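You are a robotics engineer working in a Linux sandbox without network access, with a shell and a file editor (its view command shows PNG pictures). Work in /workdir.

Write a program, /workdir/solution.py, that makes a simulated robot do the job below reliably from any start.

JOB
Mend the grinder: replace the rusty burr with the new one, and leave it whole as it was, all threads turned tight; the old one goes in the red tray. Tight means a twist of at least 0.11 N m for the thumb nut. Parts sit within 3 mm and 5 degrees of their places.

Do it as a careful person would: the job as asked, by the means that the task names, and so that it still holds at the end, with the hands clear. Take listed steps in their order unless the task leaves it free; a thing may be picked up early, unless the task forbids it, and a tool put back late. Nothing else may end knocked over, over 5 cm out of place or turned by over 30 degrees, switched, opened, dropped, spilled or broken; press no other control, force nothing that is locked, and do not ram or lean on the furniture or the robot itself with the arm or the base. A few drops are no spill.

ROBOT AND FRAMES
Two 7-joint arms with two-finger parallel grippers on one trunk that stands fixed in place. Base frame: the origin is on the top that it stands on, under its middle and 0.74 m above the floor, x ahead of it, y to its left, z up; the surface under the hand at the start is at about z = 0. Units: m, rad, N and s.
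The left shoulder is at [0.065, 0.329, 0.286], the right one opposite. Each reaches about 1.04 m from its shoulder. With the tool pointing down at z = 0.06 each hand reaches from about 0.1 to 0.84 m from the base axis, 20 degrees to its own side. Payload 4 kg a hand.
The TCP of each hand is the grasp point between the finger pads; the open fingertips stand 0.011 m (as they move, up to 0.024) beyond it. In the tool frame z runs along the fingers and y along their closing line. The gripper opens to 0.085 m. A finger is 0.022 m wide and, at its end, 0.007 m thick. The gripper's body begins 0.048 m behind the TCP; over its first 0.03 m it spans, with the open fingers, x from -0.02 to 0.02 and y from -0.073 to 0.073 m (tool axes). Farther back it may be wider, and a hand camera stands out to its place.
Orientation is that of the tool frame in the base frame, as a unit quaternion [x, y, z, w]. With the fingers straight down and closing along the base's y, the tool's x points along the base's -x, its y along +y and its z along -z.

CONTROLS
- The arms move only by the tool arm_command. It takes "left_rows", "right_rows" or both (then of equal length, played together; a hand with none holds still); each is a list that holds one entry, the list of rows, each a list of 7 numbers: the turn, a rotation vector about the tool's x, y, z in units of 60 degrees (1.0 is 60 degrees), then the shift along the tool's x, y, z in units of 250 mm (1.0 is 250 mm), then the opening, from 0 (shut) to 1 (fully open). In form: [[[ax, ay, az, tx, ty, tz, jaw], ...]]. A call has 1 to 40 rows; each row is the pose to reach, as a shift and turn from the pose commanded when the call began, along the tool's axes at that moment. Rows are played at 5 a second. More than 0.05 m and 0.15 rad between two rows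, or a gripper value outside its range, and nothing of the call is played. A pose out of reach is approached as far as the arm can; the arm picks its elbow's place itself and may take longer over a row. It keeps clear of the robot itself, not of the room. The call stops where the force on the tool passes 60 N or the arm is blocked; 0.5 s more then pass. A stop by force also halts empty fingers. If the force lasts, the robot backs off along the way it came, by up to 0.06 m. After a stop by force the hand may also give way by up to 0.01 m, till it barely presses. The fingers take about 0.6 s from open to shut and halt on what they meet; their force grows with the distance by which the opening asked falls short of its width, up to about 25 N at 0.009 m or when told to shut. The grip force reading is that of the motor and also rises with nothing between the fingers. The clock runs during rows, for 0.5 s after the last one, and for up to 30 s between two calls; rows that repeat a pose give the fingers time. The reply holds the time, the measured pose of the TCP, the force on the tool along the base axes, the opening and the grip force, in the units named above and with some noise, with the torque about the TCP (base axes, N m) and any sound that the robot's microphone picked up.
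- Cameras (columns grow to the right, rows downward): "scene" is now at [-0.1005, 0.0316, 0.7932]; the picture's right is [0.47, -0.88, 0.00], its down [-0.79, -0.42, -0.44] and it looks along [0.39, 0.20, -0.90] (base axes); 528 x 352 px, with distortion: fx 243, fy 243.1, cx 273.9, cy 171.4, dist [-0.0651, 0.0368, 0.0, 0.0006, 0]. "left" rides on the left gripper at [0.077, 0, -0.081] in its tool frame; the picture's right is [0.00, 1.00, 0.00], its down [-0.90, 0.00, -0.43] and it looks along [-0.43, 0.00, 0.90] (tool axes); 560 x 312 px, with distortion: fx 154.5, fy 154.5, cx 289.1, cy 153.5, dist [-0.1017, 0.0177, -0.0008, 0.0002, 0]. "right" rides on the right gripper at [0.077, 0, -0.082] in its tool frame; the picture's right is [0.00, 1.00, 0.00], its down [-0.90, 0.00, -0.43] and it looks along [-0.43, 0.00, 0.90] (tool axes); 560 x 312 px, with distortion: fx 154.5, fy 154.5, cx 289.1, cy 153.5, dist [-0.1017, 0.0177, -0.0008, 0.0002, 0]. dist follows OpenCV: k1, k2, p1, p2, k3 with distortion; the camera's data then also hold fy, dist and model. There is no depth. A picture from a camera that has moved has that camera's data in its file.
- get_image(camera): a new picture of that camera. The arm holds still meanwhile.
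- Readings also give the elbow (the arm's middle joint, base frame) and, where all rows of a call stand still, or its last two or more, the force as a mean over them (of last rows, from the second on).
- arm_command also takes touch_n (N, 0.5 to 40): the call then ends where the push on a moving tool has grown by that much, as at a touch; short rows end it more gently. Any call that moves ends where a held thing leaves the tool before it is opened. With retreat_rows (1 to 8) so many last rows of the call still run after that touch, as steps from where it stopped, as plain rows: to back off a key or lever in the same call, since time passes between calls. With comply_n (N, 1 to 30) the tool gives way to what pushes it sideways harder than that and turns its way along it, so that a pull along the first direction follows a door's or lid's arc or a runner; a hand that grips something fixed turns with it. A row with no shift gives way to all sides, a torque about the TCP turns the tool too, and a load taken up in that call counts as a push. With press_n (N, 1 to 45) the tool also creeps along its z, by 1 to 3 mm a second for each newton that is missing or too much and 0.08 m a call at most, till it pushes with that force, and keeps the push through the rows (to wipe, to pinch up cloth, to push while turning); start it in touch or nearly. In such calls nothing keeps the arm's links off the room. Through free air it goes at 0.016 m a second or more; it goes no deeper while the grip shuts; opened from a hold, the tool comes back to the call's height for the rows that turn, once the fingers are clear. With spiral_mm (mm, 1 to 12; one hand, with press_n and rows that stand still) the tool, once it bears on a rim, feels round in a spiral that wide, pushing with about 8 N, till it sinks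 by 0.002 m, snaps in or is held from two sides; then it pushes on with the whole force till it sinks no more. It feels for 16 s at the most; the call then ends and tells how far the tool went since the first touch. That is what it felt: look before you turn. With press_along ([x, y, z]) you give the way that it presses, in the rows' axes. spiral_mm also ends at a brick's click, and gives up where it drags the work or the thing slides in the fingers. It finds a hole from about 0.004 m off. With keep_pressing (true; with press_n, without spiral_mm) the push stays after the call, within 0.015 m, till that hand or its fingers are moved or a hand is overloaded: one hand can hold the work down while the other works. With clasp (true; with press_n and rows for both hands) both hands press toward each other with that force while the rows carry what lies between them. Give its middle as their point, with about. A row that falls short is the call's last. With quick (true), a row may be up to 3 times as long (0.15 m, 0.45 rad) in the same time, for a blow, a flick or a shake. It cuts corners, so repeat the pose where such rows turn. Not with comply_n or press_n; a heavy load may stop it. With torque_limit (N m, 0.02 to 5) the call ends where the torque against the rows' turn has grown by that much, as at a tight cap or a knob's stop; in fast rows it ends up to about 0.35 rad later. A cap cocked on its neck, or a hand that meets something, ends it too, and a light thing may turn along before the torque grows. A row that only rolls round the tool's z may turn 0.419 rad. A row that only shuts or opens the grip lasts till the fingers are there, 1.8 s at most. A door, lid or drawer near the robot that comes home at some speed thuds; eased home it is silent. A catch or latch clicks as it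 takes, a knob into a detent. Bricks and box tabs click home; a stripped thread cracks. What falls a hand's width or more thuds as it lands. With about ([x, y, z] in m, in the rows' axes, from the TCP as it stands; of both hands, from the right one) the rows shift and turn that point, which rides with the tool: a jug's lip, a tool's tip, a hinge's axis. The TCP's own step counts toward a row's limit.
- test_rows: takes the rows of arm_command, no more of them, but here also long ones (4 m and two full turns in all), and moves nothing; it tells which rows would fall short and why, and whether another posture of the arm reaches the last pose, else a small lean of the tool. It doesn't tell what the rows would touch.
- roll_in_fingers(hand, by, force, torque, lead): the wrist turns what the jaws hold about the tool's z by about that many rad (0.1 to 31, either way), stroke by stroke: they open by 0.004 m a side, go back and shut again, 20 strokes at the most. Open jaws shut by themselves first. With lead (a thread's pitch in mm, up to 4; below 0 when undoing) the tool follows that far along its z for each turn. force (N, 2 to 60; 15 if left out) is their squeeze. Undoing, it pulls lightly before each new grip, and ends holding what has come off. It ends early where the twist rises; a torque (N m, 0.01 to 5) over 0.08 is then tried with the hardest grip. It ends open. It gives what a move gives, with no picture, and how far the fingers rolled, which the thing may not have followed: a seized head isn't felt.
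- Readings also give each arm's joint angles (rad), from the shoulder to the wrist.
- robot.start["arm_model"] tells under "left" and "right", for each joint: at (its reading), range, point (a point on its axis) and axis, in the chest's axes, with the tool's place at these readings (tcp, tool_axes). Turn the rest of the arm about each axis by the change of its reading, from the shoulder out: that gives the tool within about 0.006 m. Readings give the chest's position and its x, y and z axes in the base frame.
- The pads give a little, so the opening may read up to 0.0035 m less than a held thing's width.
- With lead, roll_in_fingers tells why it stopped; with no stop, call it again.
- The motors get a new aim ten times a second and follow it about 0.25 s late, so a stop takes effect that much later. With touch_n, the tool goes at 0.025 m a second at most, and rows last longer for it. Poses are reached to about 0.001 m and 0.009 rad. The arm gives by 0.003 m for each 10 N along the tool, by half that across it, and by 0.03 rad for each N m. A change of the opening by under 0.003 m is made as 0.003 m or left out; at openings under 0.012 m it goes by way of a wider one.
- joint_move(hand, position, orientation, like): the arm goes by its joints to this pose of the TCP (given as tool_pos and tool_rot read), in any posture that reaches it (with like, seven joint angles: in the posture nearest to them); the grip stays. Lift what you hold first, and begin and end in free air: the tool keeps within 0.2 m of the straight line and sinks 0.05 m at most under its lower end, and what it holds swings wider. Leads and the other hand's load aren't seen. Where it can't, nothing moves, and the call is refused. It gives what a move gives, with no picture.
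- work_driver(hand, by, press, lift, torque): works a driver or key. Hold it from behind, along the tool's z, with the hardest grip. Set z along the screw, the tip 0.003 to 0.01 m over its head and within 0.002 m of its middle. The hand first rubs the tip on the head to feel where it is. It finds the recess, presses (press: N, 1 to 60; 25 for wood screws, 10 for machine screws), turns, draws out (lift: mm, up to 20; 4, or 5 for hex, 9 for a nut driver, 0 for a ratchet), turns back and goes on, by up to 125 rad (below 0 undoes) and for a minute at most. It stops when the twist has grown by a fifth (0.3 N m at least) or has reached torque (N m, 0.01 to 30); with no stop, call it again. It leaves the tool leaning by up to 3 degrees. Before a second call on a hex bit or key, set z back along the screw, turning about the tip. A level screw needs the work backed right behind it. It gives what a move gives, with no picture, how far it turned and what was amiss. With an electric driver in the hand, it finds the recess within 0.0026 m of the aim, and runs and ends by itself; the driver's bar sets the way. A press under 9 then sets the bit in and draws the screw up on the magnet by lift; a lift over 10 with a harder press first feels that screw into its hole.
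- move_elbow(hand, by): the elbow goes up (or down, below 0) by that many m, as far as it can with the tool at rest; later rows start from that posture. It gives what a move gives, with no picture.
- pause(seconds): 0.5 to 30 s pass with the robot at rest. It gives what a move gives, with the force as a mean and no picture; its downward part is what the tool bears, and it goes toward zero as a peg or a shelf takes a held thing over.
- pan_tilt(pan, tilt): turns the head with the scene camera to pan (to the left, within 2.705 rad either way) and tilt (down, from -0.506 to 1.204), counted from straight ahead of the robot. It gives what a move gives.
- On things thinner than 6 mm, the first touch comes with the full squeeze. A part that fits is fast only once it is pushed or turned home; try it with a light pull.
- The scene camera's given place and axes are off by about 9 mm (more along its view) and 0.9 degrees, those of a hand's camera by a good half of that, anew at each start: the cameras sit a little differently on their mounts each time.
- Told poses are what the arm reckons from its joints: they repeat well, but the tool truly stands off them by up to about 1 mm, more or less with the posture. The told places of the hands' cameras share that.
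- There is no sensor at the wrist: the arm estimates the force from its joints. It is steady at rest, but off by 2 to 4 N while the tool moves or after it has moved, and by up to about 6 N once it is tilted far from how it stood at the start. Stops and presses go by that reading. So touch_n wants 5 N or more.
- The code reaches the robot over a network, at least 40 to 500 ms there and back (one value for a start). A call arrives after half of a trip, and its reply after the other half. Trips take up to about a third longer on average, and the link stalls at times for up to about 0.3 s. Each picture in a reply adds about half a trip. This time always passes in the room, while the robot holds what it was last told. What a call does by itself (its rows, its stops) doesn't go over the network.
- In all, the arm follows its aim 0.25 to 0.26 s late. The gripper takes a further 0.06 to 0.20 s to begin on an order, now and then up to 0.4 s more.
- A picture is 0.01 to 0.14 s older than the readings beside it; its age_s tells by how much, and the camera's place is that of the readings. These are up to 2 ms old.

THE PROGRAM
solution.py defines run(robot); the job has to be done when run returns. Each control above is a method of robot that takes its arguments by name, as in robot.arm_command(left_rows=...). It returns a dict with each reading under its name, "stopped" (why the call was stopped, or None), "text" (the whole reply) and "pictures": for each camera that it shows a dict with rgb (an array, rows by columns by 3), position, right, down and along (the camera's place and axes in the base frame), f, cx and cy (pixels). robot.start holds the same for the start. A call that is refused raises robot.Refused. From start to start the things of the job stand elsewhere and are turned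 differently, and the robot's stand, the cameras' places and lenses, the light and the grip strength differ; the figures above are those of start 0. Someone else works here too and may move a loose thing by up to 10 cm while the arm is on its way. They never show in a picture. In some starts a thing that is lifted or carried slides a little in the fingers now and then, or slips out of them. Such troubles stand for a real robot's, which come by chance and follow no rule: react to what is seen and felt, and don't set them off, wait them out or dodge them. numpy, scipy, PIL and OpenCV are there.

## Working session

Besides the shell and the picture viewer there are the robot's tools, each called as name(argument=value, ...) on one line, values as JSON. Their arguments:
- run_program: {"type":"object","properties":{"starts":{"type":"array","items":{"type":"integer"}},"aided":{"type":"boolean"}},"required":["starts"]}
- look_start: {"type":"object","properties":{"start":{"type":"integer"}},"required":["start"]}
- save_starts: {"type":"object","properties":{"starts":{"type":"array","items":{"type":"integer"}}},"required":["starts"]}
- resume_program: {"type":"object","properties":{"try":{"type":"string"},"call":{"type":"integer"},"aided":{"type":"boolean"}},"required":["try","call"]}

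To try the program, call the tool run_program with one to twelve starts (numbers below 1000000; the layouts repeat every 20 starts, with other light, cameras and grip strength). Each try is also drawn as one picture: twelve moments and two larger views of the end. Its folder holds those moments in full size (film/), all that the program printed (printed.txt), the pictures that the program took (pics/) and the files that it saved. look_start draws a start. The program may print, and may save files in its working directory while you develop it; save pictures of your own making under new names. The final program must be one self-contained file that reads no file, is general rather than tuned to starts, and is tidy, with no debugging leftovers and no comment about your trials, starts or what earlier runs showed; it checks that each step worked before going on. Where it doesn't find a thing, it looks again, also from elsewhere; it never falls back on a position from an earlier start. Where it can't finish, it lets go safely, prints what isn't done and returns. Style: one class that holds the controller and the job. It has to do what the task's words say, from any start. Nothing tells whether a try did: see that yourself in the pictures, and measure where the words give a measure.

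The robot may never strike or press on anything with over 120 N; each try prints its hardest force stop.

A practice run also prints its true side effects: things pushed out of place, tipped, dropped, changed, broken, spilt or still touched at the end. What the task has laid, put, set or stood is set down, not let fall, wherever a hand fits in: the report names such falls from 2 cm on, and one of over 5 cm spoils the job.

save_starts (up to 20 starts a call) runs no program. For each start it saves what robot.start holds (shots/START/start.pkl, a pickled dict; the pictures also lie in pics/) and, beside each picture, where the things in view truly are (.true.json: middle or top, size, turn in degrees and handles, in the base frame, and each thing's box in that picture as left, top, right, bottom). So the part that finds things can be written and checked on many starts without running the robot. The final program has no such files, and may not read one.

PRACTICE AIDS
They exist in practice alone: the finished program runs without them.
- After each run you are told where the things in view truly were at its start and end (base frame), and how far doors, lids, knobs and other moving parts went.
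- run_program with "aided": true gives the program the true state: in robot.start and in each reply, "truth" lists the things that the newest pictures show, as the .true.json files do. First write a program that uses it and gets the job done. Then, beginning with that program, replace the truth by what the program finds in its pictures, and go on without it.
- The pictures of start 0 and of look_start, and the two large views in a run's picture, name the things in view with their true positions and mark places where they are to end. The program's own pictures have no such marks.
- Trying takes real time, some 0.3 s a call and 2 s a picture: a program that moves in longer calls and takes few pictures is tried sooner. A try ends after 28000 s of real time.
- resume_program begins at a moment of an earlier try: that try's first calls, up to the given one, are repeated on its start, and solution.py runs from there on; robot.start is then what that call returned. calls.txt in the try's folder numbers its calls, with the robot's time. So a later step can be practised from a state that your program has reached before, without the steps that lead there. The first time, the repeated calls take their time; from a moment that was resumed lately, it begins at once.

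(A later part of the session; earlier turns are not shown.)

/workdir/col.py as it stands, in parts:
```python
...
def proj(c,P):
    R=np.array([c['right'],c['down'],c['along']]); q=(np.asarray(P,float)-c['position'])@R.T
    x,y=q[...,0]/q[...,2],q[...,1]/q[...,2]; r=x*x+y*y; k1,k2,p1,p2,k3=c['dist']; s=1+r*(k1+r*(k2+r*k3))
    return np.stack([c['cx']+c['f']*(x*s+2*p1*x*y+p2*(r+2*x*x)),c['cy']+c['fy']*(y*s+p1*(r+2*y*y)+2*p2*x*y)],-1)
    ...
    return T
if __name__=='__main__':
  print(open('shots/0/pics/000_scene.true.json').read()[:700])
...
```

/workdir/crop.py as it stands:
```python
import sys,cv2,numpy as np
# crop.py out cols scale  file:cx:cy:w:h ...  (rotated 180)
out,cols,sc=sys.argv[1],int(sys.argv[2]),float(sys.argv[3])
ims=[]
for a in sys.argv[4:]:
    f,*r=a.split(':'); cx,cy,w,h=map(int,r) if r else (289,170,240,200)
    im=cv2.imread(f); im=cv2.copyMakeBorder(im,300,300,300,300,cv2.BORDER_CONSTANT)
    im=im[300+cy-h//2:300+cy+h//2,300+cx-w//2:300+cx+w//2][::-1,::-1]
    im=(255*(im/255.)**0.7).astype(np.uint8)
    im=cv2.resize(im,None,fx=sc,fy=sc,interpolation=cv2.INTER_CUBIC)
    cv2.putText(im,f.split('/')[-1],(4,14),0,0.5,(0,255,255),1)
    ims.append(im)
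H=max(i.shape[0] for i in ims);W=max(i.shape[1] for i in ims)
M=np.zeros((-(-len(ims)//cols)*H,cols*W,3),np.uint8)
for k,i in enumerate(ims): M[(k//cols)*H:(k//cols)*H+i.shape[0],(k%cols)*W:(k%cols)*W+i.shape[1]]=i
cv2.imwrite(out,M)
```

View /workdir/runs/016_start30/film.png

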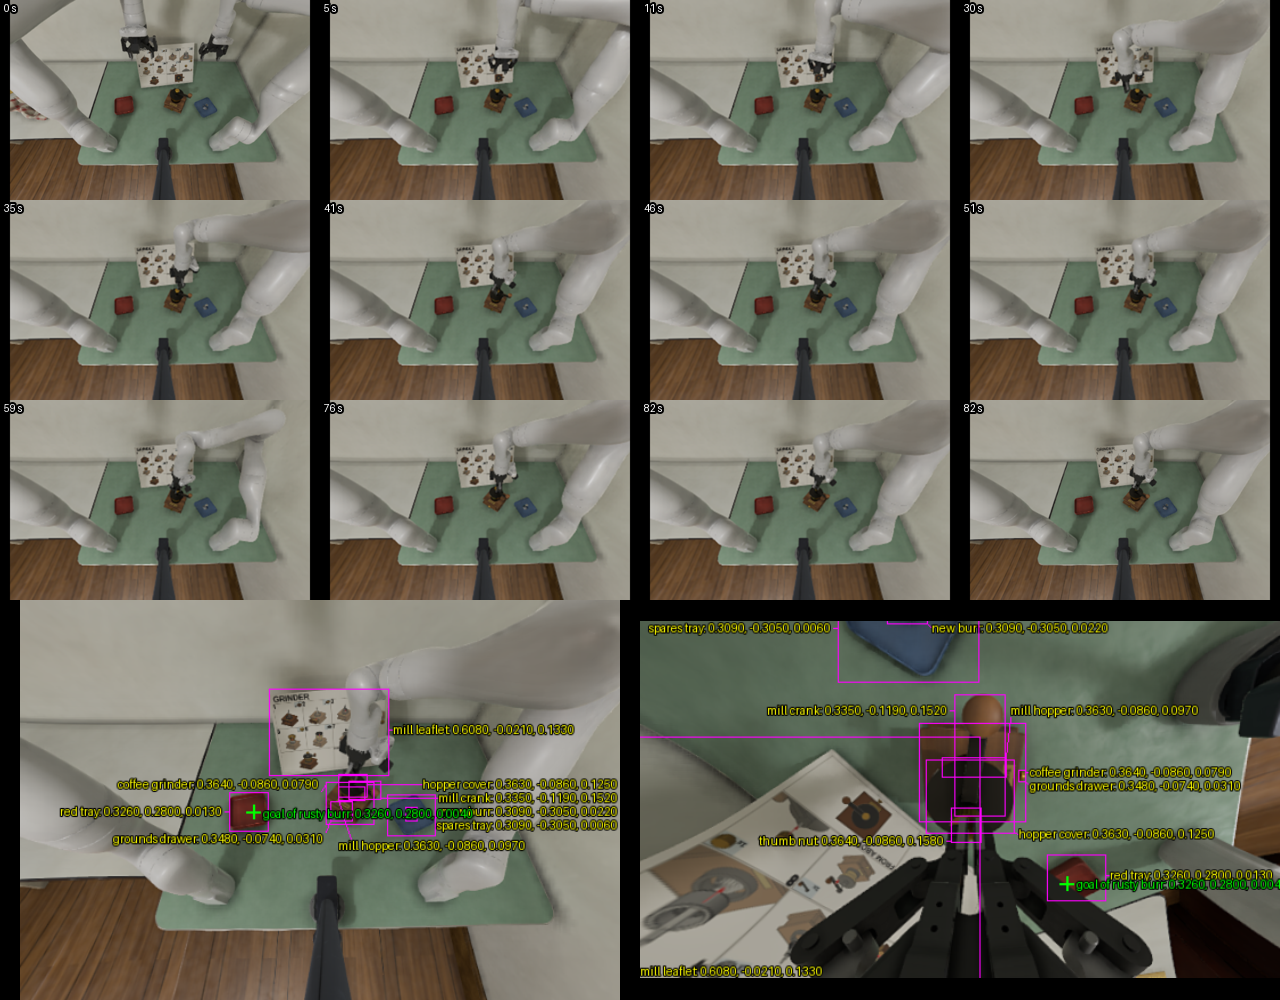

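```bash
cd /workdir; ls runs/016_start22/pics | grep png | tr '\n' ' '; for s in 22 25; do ls runs/016_start$s/pics/*right.png | sed -n '2,10p'; done > /tmp/l; python3 crop.py pics/m1.png 6 1.6 $(cat /tmp/l | sed 's/$/:289:115:200:200/')
```

```text
000_left.png 000_right.png 000_scene.png 005_right.png 009_right.png 011_right.png 014_right.png 016_right.png 018_right.png 021_right.png 024_right.png 027_right.png 046_right.png 049_right.png 072_right.png 108_right.png 116_right.png 118_right.png 126_right.png 128_right.png 132_right.png 143_right.png 147_right.png 155_right.png 162_right.png 165_right.png 176_right.png 180_right.png 185_right.png 191_right.png 198_right.png 205_right.png 210_right.png 
```

View /workdir/pics/m1.png

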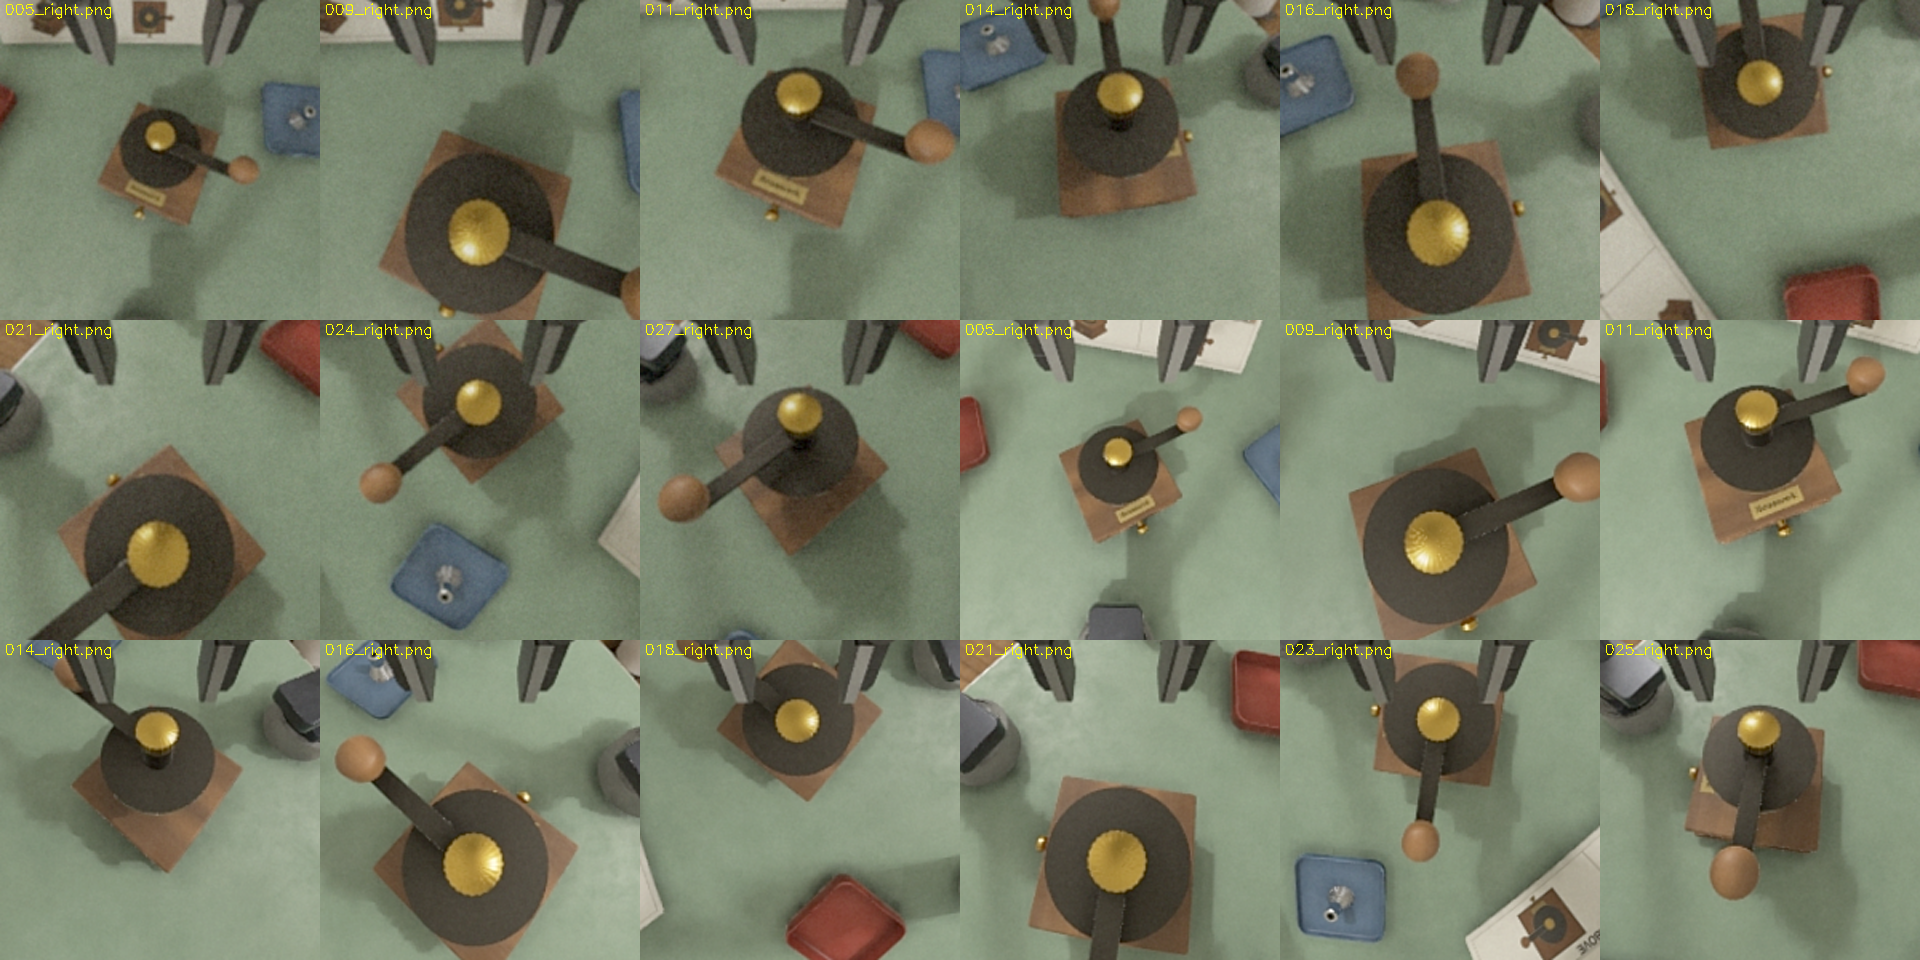

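```bash
cd /workdir; cat > vis.py <<'EOF'
import math, json, glob, pickle
import numpy as np, cv2
from types import SimpleNamespace as NS
from scipy import ndimage, optimize

def load(f):
    c=json.load(open(f.replace('.png','.json'))); c={k:(np.array(v) if isinstance(v,list) else v) for k,v in c.items()}
    c['rgb']=cv2.imread(f)[...,::-1].copy(); return c
def rotv(v): return cv2.Rodrigues(np.asarray(v,float))[0]
def heading(a): return np.stack([np.cos(a),np.sin(a),np.zeros_like(a,dtype=float)],-1)
def make_view(pic,mount=np.zeros(6)):
    v=NS(pic=pic,rgb=pic['rgb'].astype(np.float32)); aim(v,mount); return v
def aim(v,mount):
    A=np.array([v.pic[k] for k in ('right','down','along')],float)
    v.eye=np.asarray(v.pic['position'])+mount[:3]@A; v.axes=rotv(mount[3:])@A
def project(v,P):
    q=(P-v.eye)@v.axes.T; c=v.pic
    z=np.maximum(q[...,2],1e-3); x,y=q[...,0]/z,q[...,1]/z; r=x*x+y*y
    k1,k2,p1,p2,k3=c['dist']; s=1+r*(k1+r*(k2+r*k3))
    u=c['cx']+c['f']*(x*s+2*p1*x*y+p2*(r+2*x*x)); w=c['cy']+c['fy']*(y*s+p1*(r+2*y*y)+2*p2*x*y)
    return np.where(r<7,u,-9),w
def sample(v,img,P):
    u,w=project(v,P); sh=u.shape
    u=np.clip(u,-9,9999).astype(np.float32).reshape(-1,sh[-1]); w=np.clip(w,-9,9999).astype(np.float32).reshape(-1,sh[-1])
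    return ndimage.map_coordinates(img,[w,u],order=1,cval=np.nan).reshape(sh)
RG=np.float32([1,-1,0]); RB=np.float32([1,0,-1]); DARK=np.float32([-.4,-.5,-.1])
def circle(r,z,ch,n=90,c=(0,0),lo=0,hi=2*math.pi):
    N=heading(np.linspace(lo,hi,n,endpoint=False)); return NS(p=r*N+[c[0],c[1],z],n=N,ch=ch)
def square(h,z,ch,ts):
    N=np.repeat(heading(np.arange(4)*math.pi/2),len(ts),0); T=np.c_[-N[:,1],N[:,0],N[:,2]]
    return NS(p=h*N+np.tile(ts,4)[:,None]*T+[0,0,z],n=N,ch=ch)
def posed(e,pose):
    R=rotv([0,0,pose[2]]); return e.p@R.T+[pose[0],pose[1],0],e.n@R.T
def edges(v,e,pose,reach):
    P,N=posed(e,pose); px=np.linalg.norm(P.mean(0)-v.eye)/v.pic['f']
    k=int(3*reach)+6; t=np.arange(-k,k+1)*px/3
    prof=sample(v,v.rgb@e.ch,P[:,None]+t[:,None]*N[:,None])
    g=np.nan_to_num(-ndimage.gaussian_filter1d(prof,2.0,axis=1,order=1))[:,5:-5]*3
    i=g[:,1:-1].argmax(1)+1; r=np.arange(len(g)); a,b,c=g[r,i-1],g[r,i],g[r,i+1]
    ok=(b>a)&(b>=c)&(b>0)
    d=t[5:-5][i]+px/3*np.where(ok,0.5*(a-c)/np.minimum(a-2*b+c,-1e-6),0)
    w=np.where(ok,np.minimum(b/max(np.percentile(b,60),2),1),0)**2
    return P,N,d,w,px,b
def fit(v,E,pose,reaches=(3,2,1.5)):
    pose=np.array(pose,float); grow=np.zeros(len(E))
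    for reach in reaches:
        J,D,W=[],[],[]
        for k,e in enumerate(E):
            P,N,d,w,px,b=edges(v,e,pose,reach); L=P-[pose[0],pose[1],0]
            j=np.zeros((len(P),3+len(E))); j[:,:2]=N[:,:2]; j[:,2]=L[:,0]*N[:,1]-L[:,1]*N[:,0]; j[:,3+k]=1
            J.append(j/px); D.append(d/px); W.append(w)
        J,D,W=np.vstack(J),np.concatenate(D),np.concatenate(W); x=np.zeros(J.shape[1])
        for s in (2,1,.6,.4,.4):
            w=W/(1+((D-J@x)/s)**2)**2
            x=np.linalg.solve((J.T*w)@J+np.diag([1e4,1e4,10]+[3e5]*len(E)),J.T@(w*D))
        pose+=x[:3]
    return pose,x[3:],np.mean((np.abs(D-J@x)<0.6)&(W>0.1))
def search(v,E,pose,span,step,turns=(0,)):
    o=np.arange(-span,span+step/2,step); G=np.stack(np.meshgrid(o,o,[0]),-1).reshape(-1,1,3); best=[]
    for a in turns:
        s=0
        for e in E:
            P,N=posed(e,np.add(pose,[0,0,a])); P,N=P[::3],N[::3]; img=cv2.GaussianBlur(v.rgb@e.ch,(0,0),0.8)
            d=max(step*0.7,1.2*np.linalg.norm(P.mean(0)-v.eye)/v.pic['f'])
            g=np.nan_to_num(sample(v,img,G+P-d*N)-sample(v,img,G+P+d*N))
            s=s+np.tanh(g/20).mean(1)/len(E)
        i=s.argmax(); best.append((s[i],*(np.add(pose,[G[i,0,0],G[i,0,1],a]))))
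    b=max(best); return np.array(b[1:]),b[0]
EOF
cat > c1.py <<'EOF'
from vis import *
import sys
ts=np.r_[np.linspace(-.061,-.028,18),np.linspace(.028,.061,18)]
BOX=square(0.066,0.062,RG,ts); COV=circle(0.0455,0.122,DARK,140,lo=0.3,hi=2*math.pi-0.3); NUT=circle(0.0135,0.161,RB,70)
E=[BOX,COV,NUT]
def calib(V,pose,use,free=True):
    obs=[]
    for i in use:
        v=V[i]; aim(v,np.zeros(6)); A=v.axes
        p,s=search(v,E,pose,0.012,0.001); p,_,q=fit(v,E,p)
        for k,e in enumerate(E):
            pk,_,_=fit(v,[e],p,(2,1.5))
            P,N,d,w,px,b=edges(v,e,pk,1.5)
            obs.append((v,k,(P+d[:,None]*N-v.eye)@A.T,np.sqrt(w)/px))
    def res(x):
        out=[]; R=rotv([0,0,x[8]])
        for v,k,ray,w in obs:
            aim(v,x[:6]); r=ray@v.axes; e=E[k]; P=v.eye+r*((e.p[:,2]-v.eye[2])/r[:,2])[:,None]
            L=(P-[x[6],x[7],0])@R
            if k==0: d=((L-e.p)*e.n).sum(1)
            else: d=np.hypot(L[:,0],L[:,1])-np.hypot(*e.p[0,:2])
            out.append((d-x[9+k])*w)
        out.append(x[:6]/([.005]*3+[.01]*3)*0.5); out.append(x[9:]/0.0005)
        return np.concatenate(out)
    r=optimize.least_squares(res,np.r_[np.zeros(6),pose,0,0,0],loss='soft_l1',f_scale=0.3,x_scale=0.001)
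    return r.x,np.median(np.abs(r.fun))
if __name__=='__main__':
  np.set_printoptions(precision=2,suppress=True,linewidth=200)
  for run,g in (('016_start22',(0.249,-0.029,-113)),('016_start25',(0.216,-0.001,-63)),('016_start30',(0.348,-0.088,-114))):
    V=[make_view(load(f)) for f in sorted(glob.glob(f'runs/{run}/pics/*right.png'))[1:10]]
    pose=np.array([g[0],g[1],math.radians(g[2])]); print(run)
    for use in ([0,1,4,5,6,7],[1,4,5,6,7],[1,4,6],[0,1,6,5],[0,1,4,7],range(9)):
        x,m=calib(V,pose,use)
        print(list(use),1000*x[:3],np.degrees(x[3:6]),1000*(x[6:8]-pose[:2]),np.degrees(x[8]-pose[2]).round(2),1000*x[9:],round(m,2))
        if list(use)==[0,1,4,5,6,7]: X=x
    for v in V:
        aim(v,X[:6]); o=[]
        for e in E:
            p,gr,q=fit(v,[e],X[6:9]); o+=[1000*(p-X[6:9])[:2],(1000*gr).round(2),round(q,2),'|']
        print('    ',*o)
EOF
python3 c1.py
```

```text
016_start22
[0, 1, 4, 5, 6, 7] [-1.19  2.43 12.55] [ 0.11 -0.64 -0.06] [-0.24  0.09] 0.45 [-2.8  -0.35  0.25] 0.1
[1, 4, 5, 6, 7] [-1.08  2.75 12.64] [ 0.01 -0.61 -0.07] [-0.22  0.09] 0.42 [-2.8  -0.37  0.21] 0.09
[1, 4, 6] [ 0.05  3.6  11.07] [-0.   -0.26 -0.13] [-0.23  0.11] 0.23 [-2.32 -0.01 -0.02] 0.08
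[0, 1, 6, 5] [-1.11  2.19 12.57] [ 0.18 -0.63 -0.04] [-0.2   0.11] 0.49 [-2.84 -0.33  0.27] 0.1
[0, 1, 4, 7] [-1.16  2.43 12.35] [ 0.12 -0.66  0.02] [-0.35  0.09] 0.48 [-2.74 -0.37  0.25] 0.12
[0, 1, 2, 3, 4, 5, 6, 7, 8] [-1.19  1.55 12.87] [ 0.31 -0.63 -0.06] [-0.23  0.12] 0.41 [-2.84 -0.48  0.23] 0.11
     [-1.89  0.76] [-2.2] 0.69 | [-0.13  0.09] [-0.26] 0.91 | [ 0.78 -0.22] [0.42] 0.9 |
     [-2.38 -0.97] [-0.13] 0.03 | [0.13 0.2 ] [-0.12] 0.8 | [0.05 0.03] [0.34] 1.0 |
     [-1.36  0.91] [-1.94] 0.28 | [-0.05  0.06] [-0.2] 0.86 | [1.51 0.02] [0.42] 0.9 |
     [0.72 2.11] [-1.6] 0.39 | [0.19 0.19] [-0.22] 0.79 | [-0.58 -1.29] [0.36] 0.87 |
     [-0.18 -0.11] [-1.76] 0.14 | [ 0.19 -0.15] [-0.12] 0.91 | [ 0.28 -0.09] [0.35] 1.0 |
     [-0.45  0.24] [-1.86] 0.19 | [ 0.02 -0.02] [-0.11] 0.68 | [ 0.03 -0.08] [0.37] 1.0 |
     [-0.22 -0.01] [-1.27] 0.1 | [ 0.02 -0.09] [-0.09] 0.94 | [ 0.1  -0.26] [0.33] 1.0 |
     [-0.08  0.33] [-2.02] 0.28 | [-0.03  0.32] [-0.22] 0.7 | [-0.11  0.08] [0.4] 0.99 |
     [ 0.01 -0.12] [-2.01] 0.43 | [0.09 0.03] [-0.15] 0.79 | [-0.63  1.32] [0.33] 0.97 |
016_start25
[0, 1, 4, 5, 6, 7] [-2.93 -0.26  7.98] [ 0.28 -0.68  0.29] [0.07 0.67] -0.22 [-2.78 -0.11  0.21] 0.08
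[1, 4, 5, 6, 7] [-2.94 -0.09  7.97] [ 0.23 -0.68  0.29] [0.08 0.67] -0.22 [-2.79 -0.1   0.22] 0.06
[1, 4, 6] [-2.97  0.13  7.53] [ 0.23 -0.54 -0.  ] [0.09 0.65] -0.5 [-2.7   0.04  0.26] 0.05
[0, 1, 6, 5] [-2.87 -0.27  7.97] [ 0.3  -0.66  0.29] [0.08 0.69] -0.2 [-2.76 -0.14  0.21] 0.08
[0, 1, 4, 7] [-2.98 -0.44  8.08] [ 0.32 -0.69  0.32] [0.04 0.63] -0.19 [-2.81 -0.15  0.19] 0.08
[0, 1, 2, 3, 4, 5, 6, 7, 8] [-2.89 -0.95  8.34] [ 0.44 -0.66  0.28] [0.1  0.68] -0.23 [-2.82 -0.24  0.17] 0.11
     [-1.91 -0.79] [-2.15] 0.82 | [-0.02 -0.02] [-0.14] 0.95 | [ 0.77 -0.07] [0.11] 0.91 |
     [-2.73  0.59] [-0.13] 0.05 | [0.03 0.  ] [-0.09] 0.91 | [-0.03  0.02] [0.2] 1.0 |
     [-1.67 -1.87] [-1.26] 0.22 | [-0.18  0.02] [-0.21] 0.96 | [1.45 0.06] [0.22] 0.94 |
     [0.62 0.32] [-2.12] 0.31 | [0.24 0.07] [-0.14] 0.89 | [-0.38 -1.31] [0.22] 0.91 |
     [-0.15 -0.09] [0.] 0.0 | [ 0.03 -0.08] [-0.05] 0.96 | [ 0.11 -0.07] [0.22] 1.0 |
     [-0.08 -0.03] [-2.3] 0.33 | [ 0.09 -0.02] [-0.01] 0.85 | [ 0.1  -0.12] [0.27] 1.0 |
     [-0.13  0.09] [0.] 0.0 | [0.09 0.06] [-0.05] 0.92 | [ 0.16 -0.  ] [0.18] 1.0 |
     [-0.03  0.06] [-2.24] 0.19 | [0.05 0.08] [-0.01] 0.78 | [0.   0.06] [0.18] 1.0 |
     [ 0.  -2.1] [-1.4] 0.4 | [-0.   -0.01] [-0.04] 0.86 | [-0.86  1.17] [0.13] 1.0 |
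016_start30
[0, 1, 4, 5, 6, 7] [  1.13  -0.64 -11.44] [0.36 0.31 0.04] [-0.09 -0.3 ] 0.51 [-2.36  0.38  0.18] 0.05
[1, 4, 5, 6, 7] [  0.6   -0.16 -11.74] [ 0.23  0.14 -0.08] [-0.09 -0.34] 0.46 [-2.17  0.68  0.22] 0.02
[1, 4, 6] [-0.98  0.16 -2.39] [-1.41 -0.56 -0.1 ] [-0.08 -0.29] 3.87 [-0.01 -0.2  -0.57] 0.0
[0, 1, 6, 5] [  1.13  -1.2  -10.28] [0.45 0.29 0.14] [ 0.12 -0.23] 0.3 [-2.44  0.11  0.06] 0.03
[0, 1, 4, 7] [  1.1   -0.57 -11.8 ] [0.36 0.3  0.09] [-0.12 -0.19] 0.91 [-1.98  0.35  0.2 ] 0.05
[0, 1, 2, 3, 4, 5, 6, 7, 8] [  0.95  -1.71 -10.23] [ 0.55  0.26 -0.01] [-0.02 -0.29] 1.81 [-1.27 -0.08  0.06] 0.06
     [-1.97  1.66] [-1.53] 0.65 | [ 0.11 -0.02] [0.03] 0.89 | [ 0.91 -0.02] [0.06] 0.97 |
     [-1.73  0.97] [-0.06] 0.03 | [0.04 0.27] [0.02] 0.95 | [-0.01  0.24] [0.16] 1.0 |
     [-4.07  2.16] [-1.81] 0.34 | [0.15 0.05] [0.02] 0.99 | [ 1.42 -0.42] [0.19] 1.0 |
     [0.25 2.51] [-1.05] 0.62 | [0.54 0.01] [-0.04] 0.75 | [-0.82 -0.98] [0.19] 1.0 |
     [-1.92  1.1 ] [-0.08] 0.05 | [0.21 0.05] [-0.02] 0.96 | [ 0.03 -0.04] [0.16] 1.0 |
     [ 0.04 -0.01] [-2.41] 0.74 | [ 0.12 -0.29] [0.02] 0.76 | [-0.08 -0.12] [0.17] 1.0 |
     [ 0.25 -0.25] [0.] 0.0 | [ 0.18 -0.3 ] [-0.01] 0.96 | [ 0.09 -0.16] [0.17] 1.0 |
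     [-0.04  0.06] [-2.42] 0.69 | [0.04 0.04] [-0.01] 0.79 | [-0.07 -0.02] [0.21] 1.0 |
     [-1.18 -1.17] [-1.43] 0.63 | [ 0.02 -0.12] [-0.06] 0.79 | [-0.41  1.26] [0.22] 1.0 |
```

```bash
cd /workdir; sed -i 's/ts=np.r_.*/ts=np.r_[np.linspace(-.059,-.03,18),np.linspace(.03,.059,18)]/; s/square(0.066,0.062/square(0.063,0.062/; s/circle(0.0135,0.161/circle(0.0137,0.1585/' c1.py; python3 c1.py; P=runs/013_start10/pics;  python3 crop.py pics/m1.png 4 3 $P/168_right.png:289:140:150:150 $P/136_right.png:289:175:150:150 $P/157_right.png:289:175:150:150 $P/166_right.png:289:175:150:150  runs/008_start10/pics/060_right.png:289:200:150:150 runs/008_start10/pics/110_right.png:289:80:150:150 runs/008_start10/pics/064_right.png:289:100:150:150 $P/153_right.png:289:175:150:150
```

```text
016_start22
[0, 1, 4, 5, 6, 7] [-1.5   2.4  13.01] [ 0.11 -0.7  -0.06] [-0.19  0.12] 0.52 [ 0.07 -0.46  0.28] 0.03
[1, 4, 5, 6, 7] [-1.13  2.84 13.09] [-0.02 -0.57 -0.  ] [-0.2   0.14] 0.47 [-0.07 -0.5   0.25] 0.0
[1, 4, 6] [-1.    3.   12.97] [-0.06 -0.44 -0.16] [-0.21  0.1 ] 0.28 [-0.05 -0.35  0.25] 0.0
[0, 1, 6, 5] [-1.44  2.21 12.99] [ 0.17 -0.7  -0.03] [-0.15  0.12] 0.57 [-0.   -0.4   0.29] 0.04
[0, 1, 4, 7] [-1.5   1.98 13.19] [ 0.19 -0.69 -0.08] [-0.17  0.07] 0.46 [ 0.04 -0.52  0.29] 0.05
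[0, 1, 2, 3, 4, 5, 6, 7, 8] [-1.47  0.97 13.76] [ 0.38 -0.68 -0.1 ] [-0.16  0.15] 0.46 [-0.24 -0.78  0.28] 0.04
     [-2.25  0.64] [0.23] 0.78 | [-0.11  0.03] [-0.33] 0.91 | [ 1.53 -0.3 ] [0.35] 0.9 |
     [0.03 0.15] [-0.11] 0.95 | [0.27 0.01] [-0.24] 0.8 | [ 0.03 -0.18] [0.36] 1.0 |
     [-1.94  0.68] [0.1] 0.67 | [-0.1  -0.08] [-0.31] 0.87 | [ 2.67 -0.16] [0.42] 0.9 |
     [0.79 2.51] [0.28] 0.64 | [0.05 0.22] [-0.32] 0.79 | [-1.39 -2.29] [0.36] 0.87 |
     [-0.34 -0.22] [0.04] 0.91 | [-0.11 -0.26] [-0.24] 0.9 | [ 0.05 -0.06] [0.38] 1.0 |
     [-0.4  0.1] [0.09] 0.61 | [-0.11  0.07] [-0.21] 0.69 | [-0.1   0.05] [0.35] 1.0 |
     [-0.24  0.25] [-0.05] 0.81 | [0.01 0.14] [-0.21] 0.93 | [ 0.17 -0.17] [0.35] 1.0 |
     [0.01 0.23] [0.11] 0.9 | [0.03 0.3 ] [-0.33] 0.69 | [-0.01  0.04] [0.38] 0.99 |
     [ 0.04 -0.42] [0.34] 0.73 | [0.12 0.06] [-0.25] 0.79 | [-1.14  2.44] [0.34] 0.97 |
016_start25
[0, 1, 4, 5, 6, 7] [-3.01 -0.25  8.1 ] [ 0.28 -0.7   0.29] [0.09 0.67] -0.24 [ 0.15 -0.14  0.25] 0.07
[1, 4, 5, 6, 7] [-3.04 -0.04  8.06] [ 0.22 -0.71  0.28] [0.09 0.67] -0.23 [ 0.14 -0.12  0.26] 0.05
[1, 4, 6] [-3.06 -0.16  8.3 ] [ 0.21 -0.56 -0.02] [0.09 0.64] -0.51 [ 0.01 -0.19  0.23] 0.03
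[0, 1, 6, 5] [-2.95 -0.28  8.15] [ 0.29 -0.68  0.29] [0.1 0.7] -0.22 [ 0.17 -0.19  0.25] 0.07
[0, 1, 4, 7] [-3.05 -0.5   8.29] [ 0.32 -0.71  0.31] [0.07 0.62] -0.21 [ 0.08 -0.2   0.22] 0.07
[0, 1, 2, 3, 4, 5, 6, 7, 8] [-2.95 -1.    8.53] [ 0.44 -0.68  0.29] [0.11 0.7 ] -0.26 [ 0.04 -0.29  0.21] 0.1
     [-2.03 -0.7 ] [0.66] 0.82 | [-0.03 -0.01] [-0.16] 0.95 | [ 1.55 -0.04] [0.05] 0.91 |
     [-0.12  0.01] [0.08] 0.97 | [ 0.06 -0.02] [-0.12] 0.92 | [-0.06  0.05] [0.26] 1.0 |
     [-3.48 -1.32] [0.1] 0.58 | [-0.2   0.01] [-0.24] 0.96 | [2.74 0.22] [0.25] 0.94 |
     [0.57 0.67] [0.34] 0.84 | [0.22 0.08] [-0.17] 0.89 | [-0.91 -2.49] [0.25] 0.91 |
     [-0.18 -0.13] [0.07] 0.98 | [-0.02 -0.1 ] [-0.08] 0.96 | [ 0.13 -0.05] [0.28] 1.0 |
     [-0.1   0.04] [0.29] 0.99 | [0.07 0.01] [-0.03] 0.85 | [ 0.11 -0.09] [0.28] 1.0 |
     [-0.15  0.1 ] [0.09] 1.0 | [0.07 0.11] [-0.08] 0.92 | [ 0.15 -0.01] [0.24] 1.0 |
     [-0.05  0.01] [0.26] 0.68 | [0.07 0.07] [-0.04] 0.78 | [-0.01  0.05] [0.19] 1.0 |
     [ 0.16 -0.52] [0.38] 0.67 | [ 0.   -0.01] [-0.07] 0.86 | [-1.61  2.23] [0.16] 1.0 |
016_start30
[0, 1, 4, 5, 6, 7] [  1.07  -0.94 -11.43] [0.43 0.29 0.04] [-0.04 -0.32] 0.3 [0.45 0.36 0.19] 0.05
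[1, 4, 5, 6, 7] [  1.    -0.66 -11.65] [0.37 0.26 0.04] [-0.05 -0.35] 0.31 [0.52 0.55 0.22] 0.03
[1, 4, 6] [ 0.86 -1.6  -8.55] [0.22 0.14 0.21] [-0.04 -0.36] 0.68 [-0.17 -0.07 -0.07] 0.0
[0, 1, 6, 5] [  0.95  -1.41 -10.36] [0.51 0.25 0.03] [ 0.16 -0.18] 0.3 [0.16 0.25 0.08] 0.05
[0, 1, 4, 7] [  1.03  -0.94 -11.52] [0.43 0.28 0.13] [-0.12 -0.29] 0.37 [0.49 0.27 0.19] 0.06
[0, 1, 2, 3, 4, 5, 6, 7, 8] [  1.06  -2.18 -10.41] [0.69 0.31 0.01] [ 0.03 -0.3 ] 0.26 [ 0.28 -0.08  0.09] 0.1
     [-3.51  1.33] [0.25] 0.67 | [0.16 0.02] [0.04] 0.89 | [ 1.75 -0.01] [0.] 0.97 |
     [-0.19  0.31] [0.18] 1.0 | [-0.03  0.29] [-0.02] 0.94 | [-0.06  0.2 ] [0.18] 1.0 |
     [-0.5  0.3] [0.36] 0.58 | [0.08 0.07] [0.03] 0.99 | [ 2.53 -0.83] [0.21] 1.0 |
     [0.97 0.96] [0.64] 0.61 | [0.49 0.04] [-0.03] 0.75 | [-1.84 -1.74] [0.21] 1.0 |
     [-0.06  0.23] [0.16] 1.0 | [0.16 0.09] [-0.05] 0.97 | [-0.05 -0.01] [0.18] 1.0 |
     [-0.07 -0.03] [0.5] 0.89 | [ 0.07 -0.25] [0.02] 0.76 | [-0.08 -0.03] [0.17] 1.0 |
     [ 0.19 -0.16] [0.18] 1.0 | [ 0.15 -0.28] [-0.04] 0.96 | [ 0.08 -0.12] [0.19] 1.0 |
     [-0.18  0.19] [0.44] 0.94 | [-0.01  0.05] [-0.02] 0.79 | [-0.07 -0.08] [0.2] 1.0 |
     [-0.45 -1.49] [0.83] 0.74 | [-0.02 -0.09] [-0.06] 0.79 | [-0.64  2.51] [0.23] 1.0 |
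```

View /workdir/pics/m1.png

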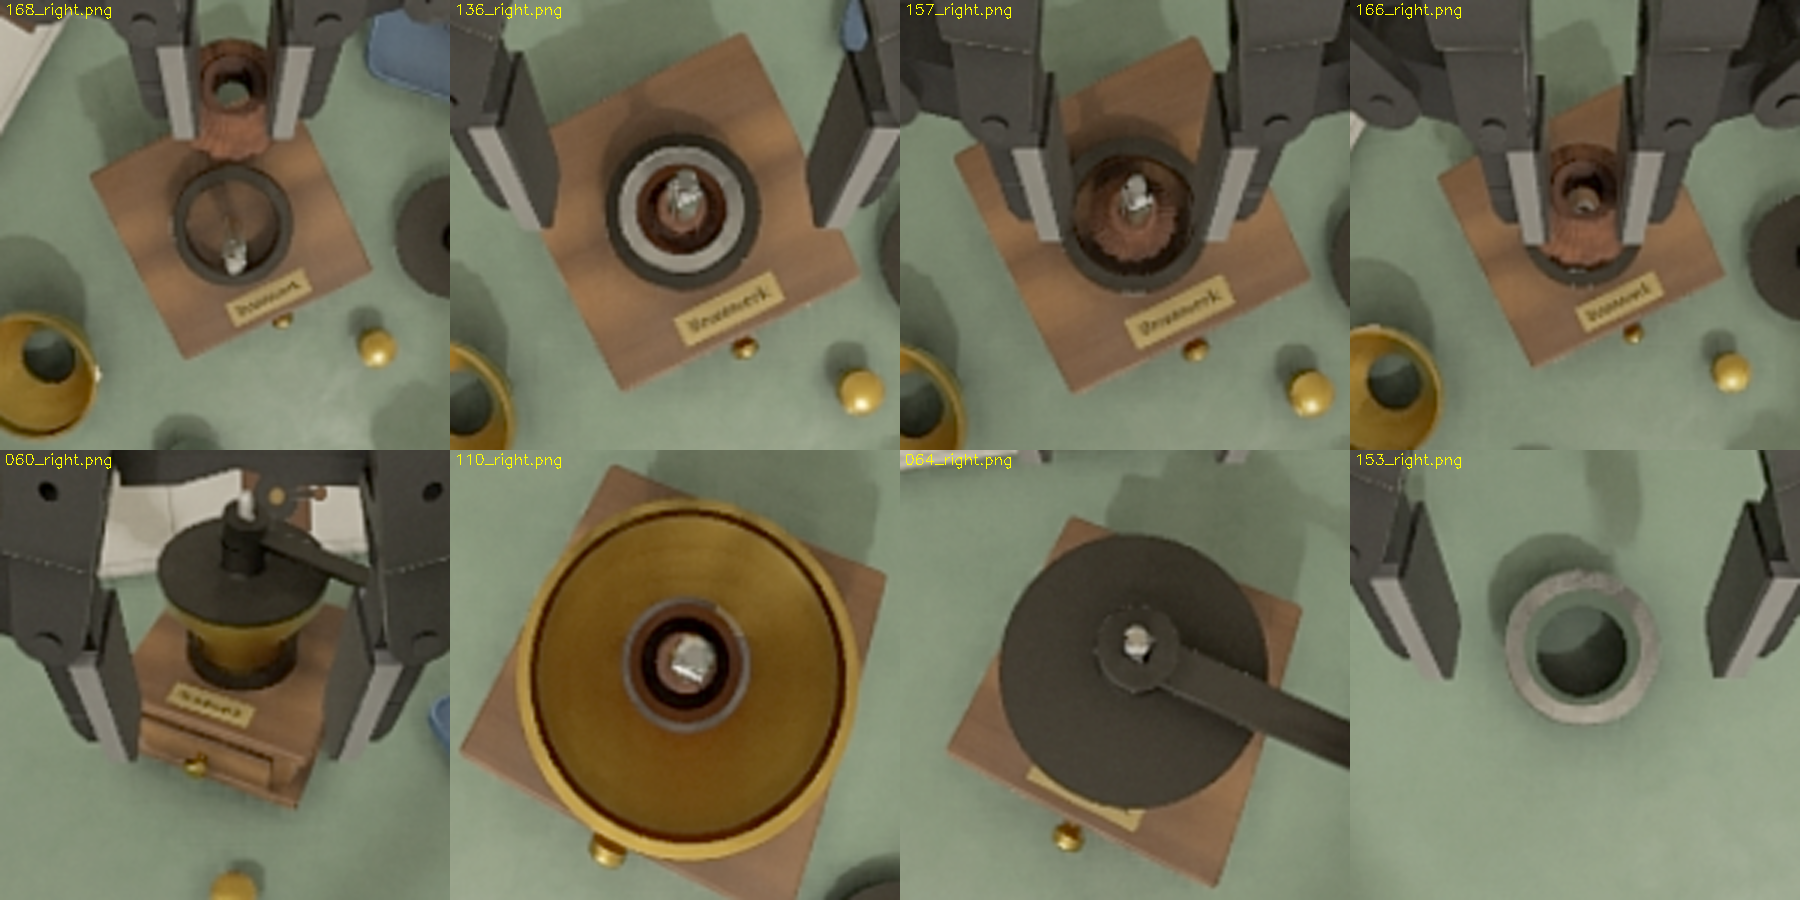

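```bash
cd /workdir; sed -i 's/circle(0.0137,0.1585/circle(0.0133,0.164/' c1.py; python3 c1.py | grep -v "^    "; cat > fb.py <<'EOF'
from vis import *
import sys,os
# crops of a world point from all pictures of runs, nearest first
P=np.array(eval(sys.argv[1])); L=[]
for run in sys.argv[2:]:
    for f in glob.glob(f'runs/{run}/pics/*t.png'):
        v=make_view(load(f)); u,w=project(v,P)
        if 20<u<540 and 15<w<290: L.append((np.linalg.norm(v.eye-P)+0.5*np.linalg.norm((v.eye-P)[:2]),f,int(u),int(w)))
L.sort(); os.system('python3 crop.py pics/m1.png 6 3.5 '+' '.join(f'{f}:{u}:{w}:80:80' for _,f,u,w in L[:12]))
EOF
python3 fb.py "(0.325,-0.266,0.03)" 004_start2 016_start22 003_start2 002_start1
```

```text
016_start22
[0, 1, 4, 5, 6, 7] [-1.45  2.09 12.54] [ 0.21 -0.7   0.02] [-0.22  0.09] 0.58 [ 0.12 -0.34  0.18] 0.04
[1, 4, 5, 6, 7] [-0.92  2.52 12.58] [ 0.06 -0.48  0.11] [-0.19  0.12] 0.54 [-0.13 -0.48  0.15] 0.0
[1, 4, 6] [-0.94  2.66 12.26] [ 0.07 -0.36 -0.14] [-0.18  0.04] 0.26 [-0.05 -0.28  0.11] 0.0
[0, 1, 6, 5] [-1.32  2.03 12.2 ] [ 0.26 -0.66  0.03] [-0.23  0.03] 0.56 [ 0.13 -0.26  0.22] 0.06
[0, 1, 4, 7] [-1.38  1.77 12.74] [ 0.28 -0.7   0.09] [-0.25  0.01] 0.65 [ 0.06 -0.36  0.18] 0.05
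[0, 1, 2, 3, 4, 5, 6, 7, 8] [-1.35  2.16 12.43] [ 0.2  -0.67  0.07] [-0.23  0.09] 0.62 [ 0.09 -0.37  0.22] 0.01
016_start25
[0, 1, 4, 5, 6, 7] [-2.81 -0.37  7.88] [ 0.32 -0.65  0.31] [0.05 0.65] -0.23 [ 0.19 -0.11  0.12] 0.07
[1, 4, 5, 6, 7] [-2.8  -0.2   7.91] [ 0.26 -0.65  0.3 ] [0.08 0.66] -0.23 [ 0.17 -0.11  0.12] 0.05
[1, 4, 6] [-2.81 -0.36  8.05] [ 0.28 -0.49 -0.01] [0.08 0.64] -0.54 [ 0.04 -0.18  0.07] 0.03
[0, 1, 6, 5] [-2.76 -0.38  7.8 ] [ 0.34 -0.64  0.28] [0.04 0.65] -0.23 [ 0.24 -0.11  0.12] 0.07
[0, 1, 4, 7] [-2.85 -0.52  7.89] [ 0.36 -0.68  0.37] [-0.01  0.63] -0.18 [ 0.17 -0.14  0.11] 0.07
[0, 1, 2, 3, 4, 5, 6, 7, 8] [-2.8  -0.39  7.8 ] [ 0.35 -0.64  0.29] [0.06 0.68] -0.25 [ 0.25 -0.1   0.13] 0.07
016_start30
[0, 1, 4, 5, 6, 7] [  0.97  -0.83 -11.08] [0.43 0.27 0.  ] [-0.11 -0.25] 0.25 [0.35 0.36 0.09] 0.06
[1, 4, 5, 6, 7] [  0.84  -0.63 -11.22] [ 0.38  0.23 -0.02] [-0.1  -0.27] 0.24 [0.37 0.55 0.1 ] 0.03
[1, 4, 6] [ 0.65 -2.64 -5.77] [0.25 0.1  0.11] [-0.14 -0.2 ] 0.57 [-1.09 -0.03 -0.47] 0.0
[0, 1, 6, 5] [ 0.87 -1.42 -9.88] [0.55 0.24 0.06] [ 0.09 -0.14] 0.28 [ 0.04  0.58 -0.04] 0.05
[0, 1, 4, 7] [  0.87  -0.68 -11.61] [0.41 0.22 0.15] [-0.22 -0.15] 0.4 [0.48 0.39 0.13] 0.06
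[0, 1, 2, 3, 4, 5, 6, 7, 8] [  0.96  -0.94 -11.18] [ 0.51  0.28 -0.02] [-0.07 -0.23] 0.22 [0.49 0.34 0.1 ] 0.09
```

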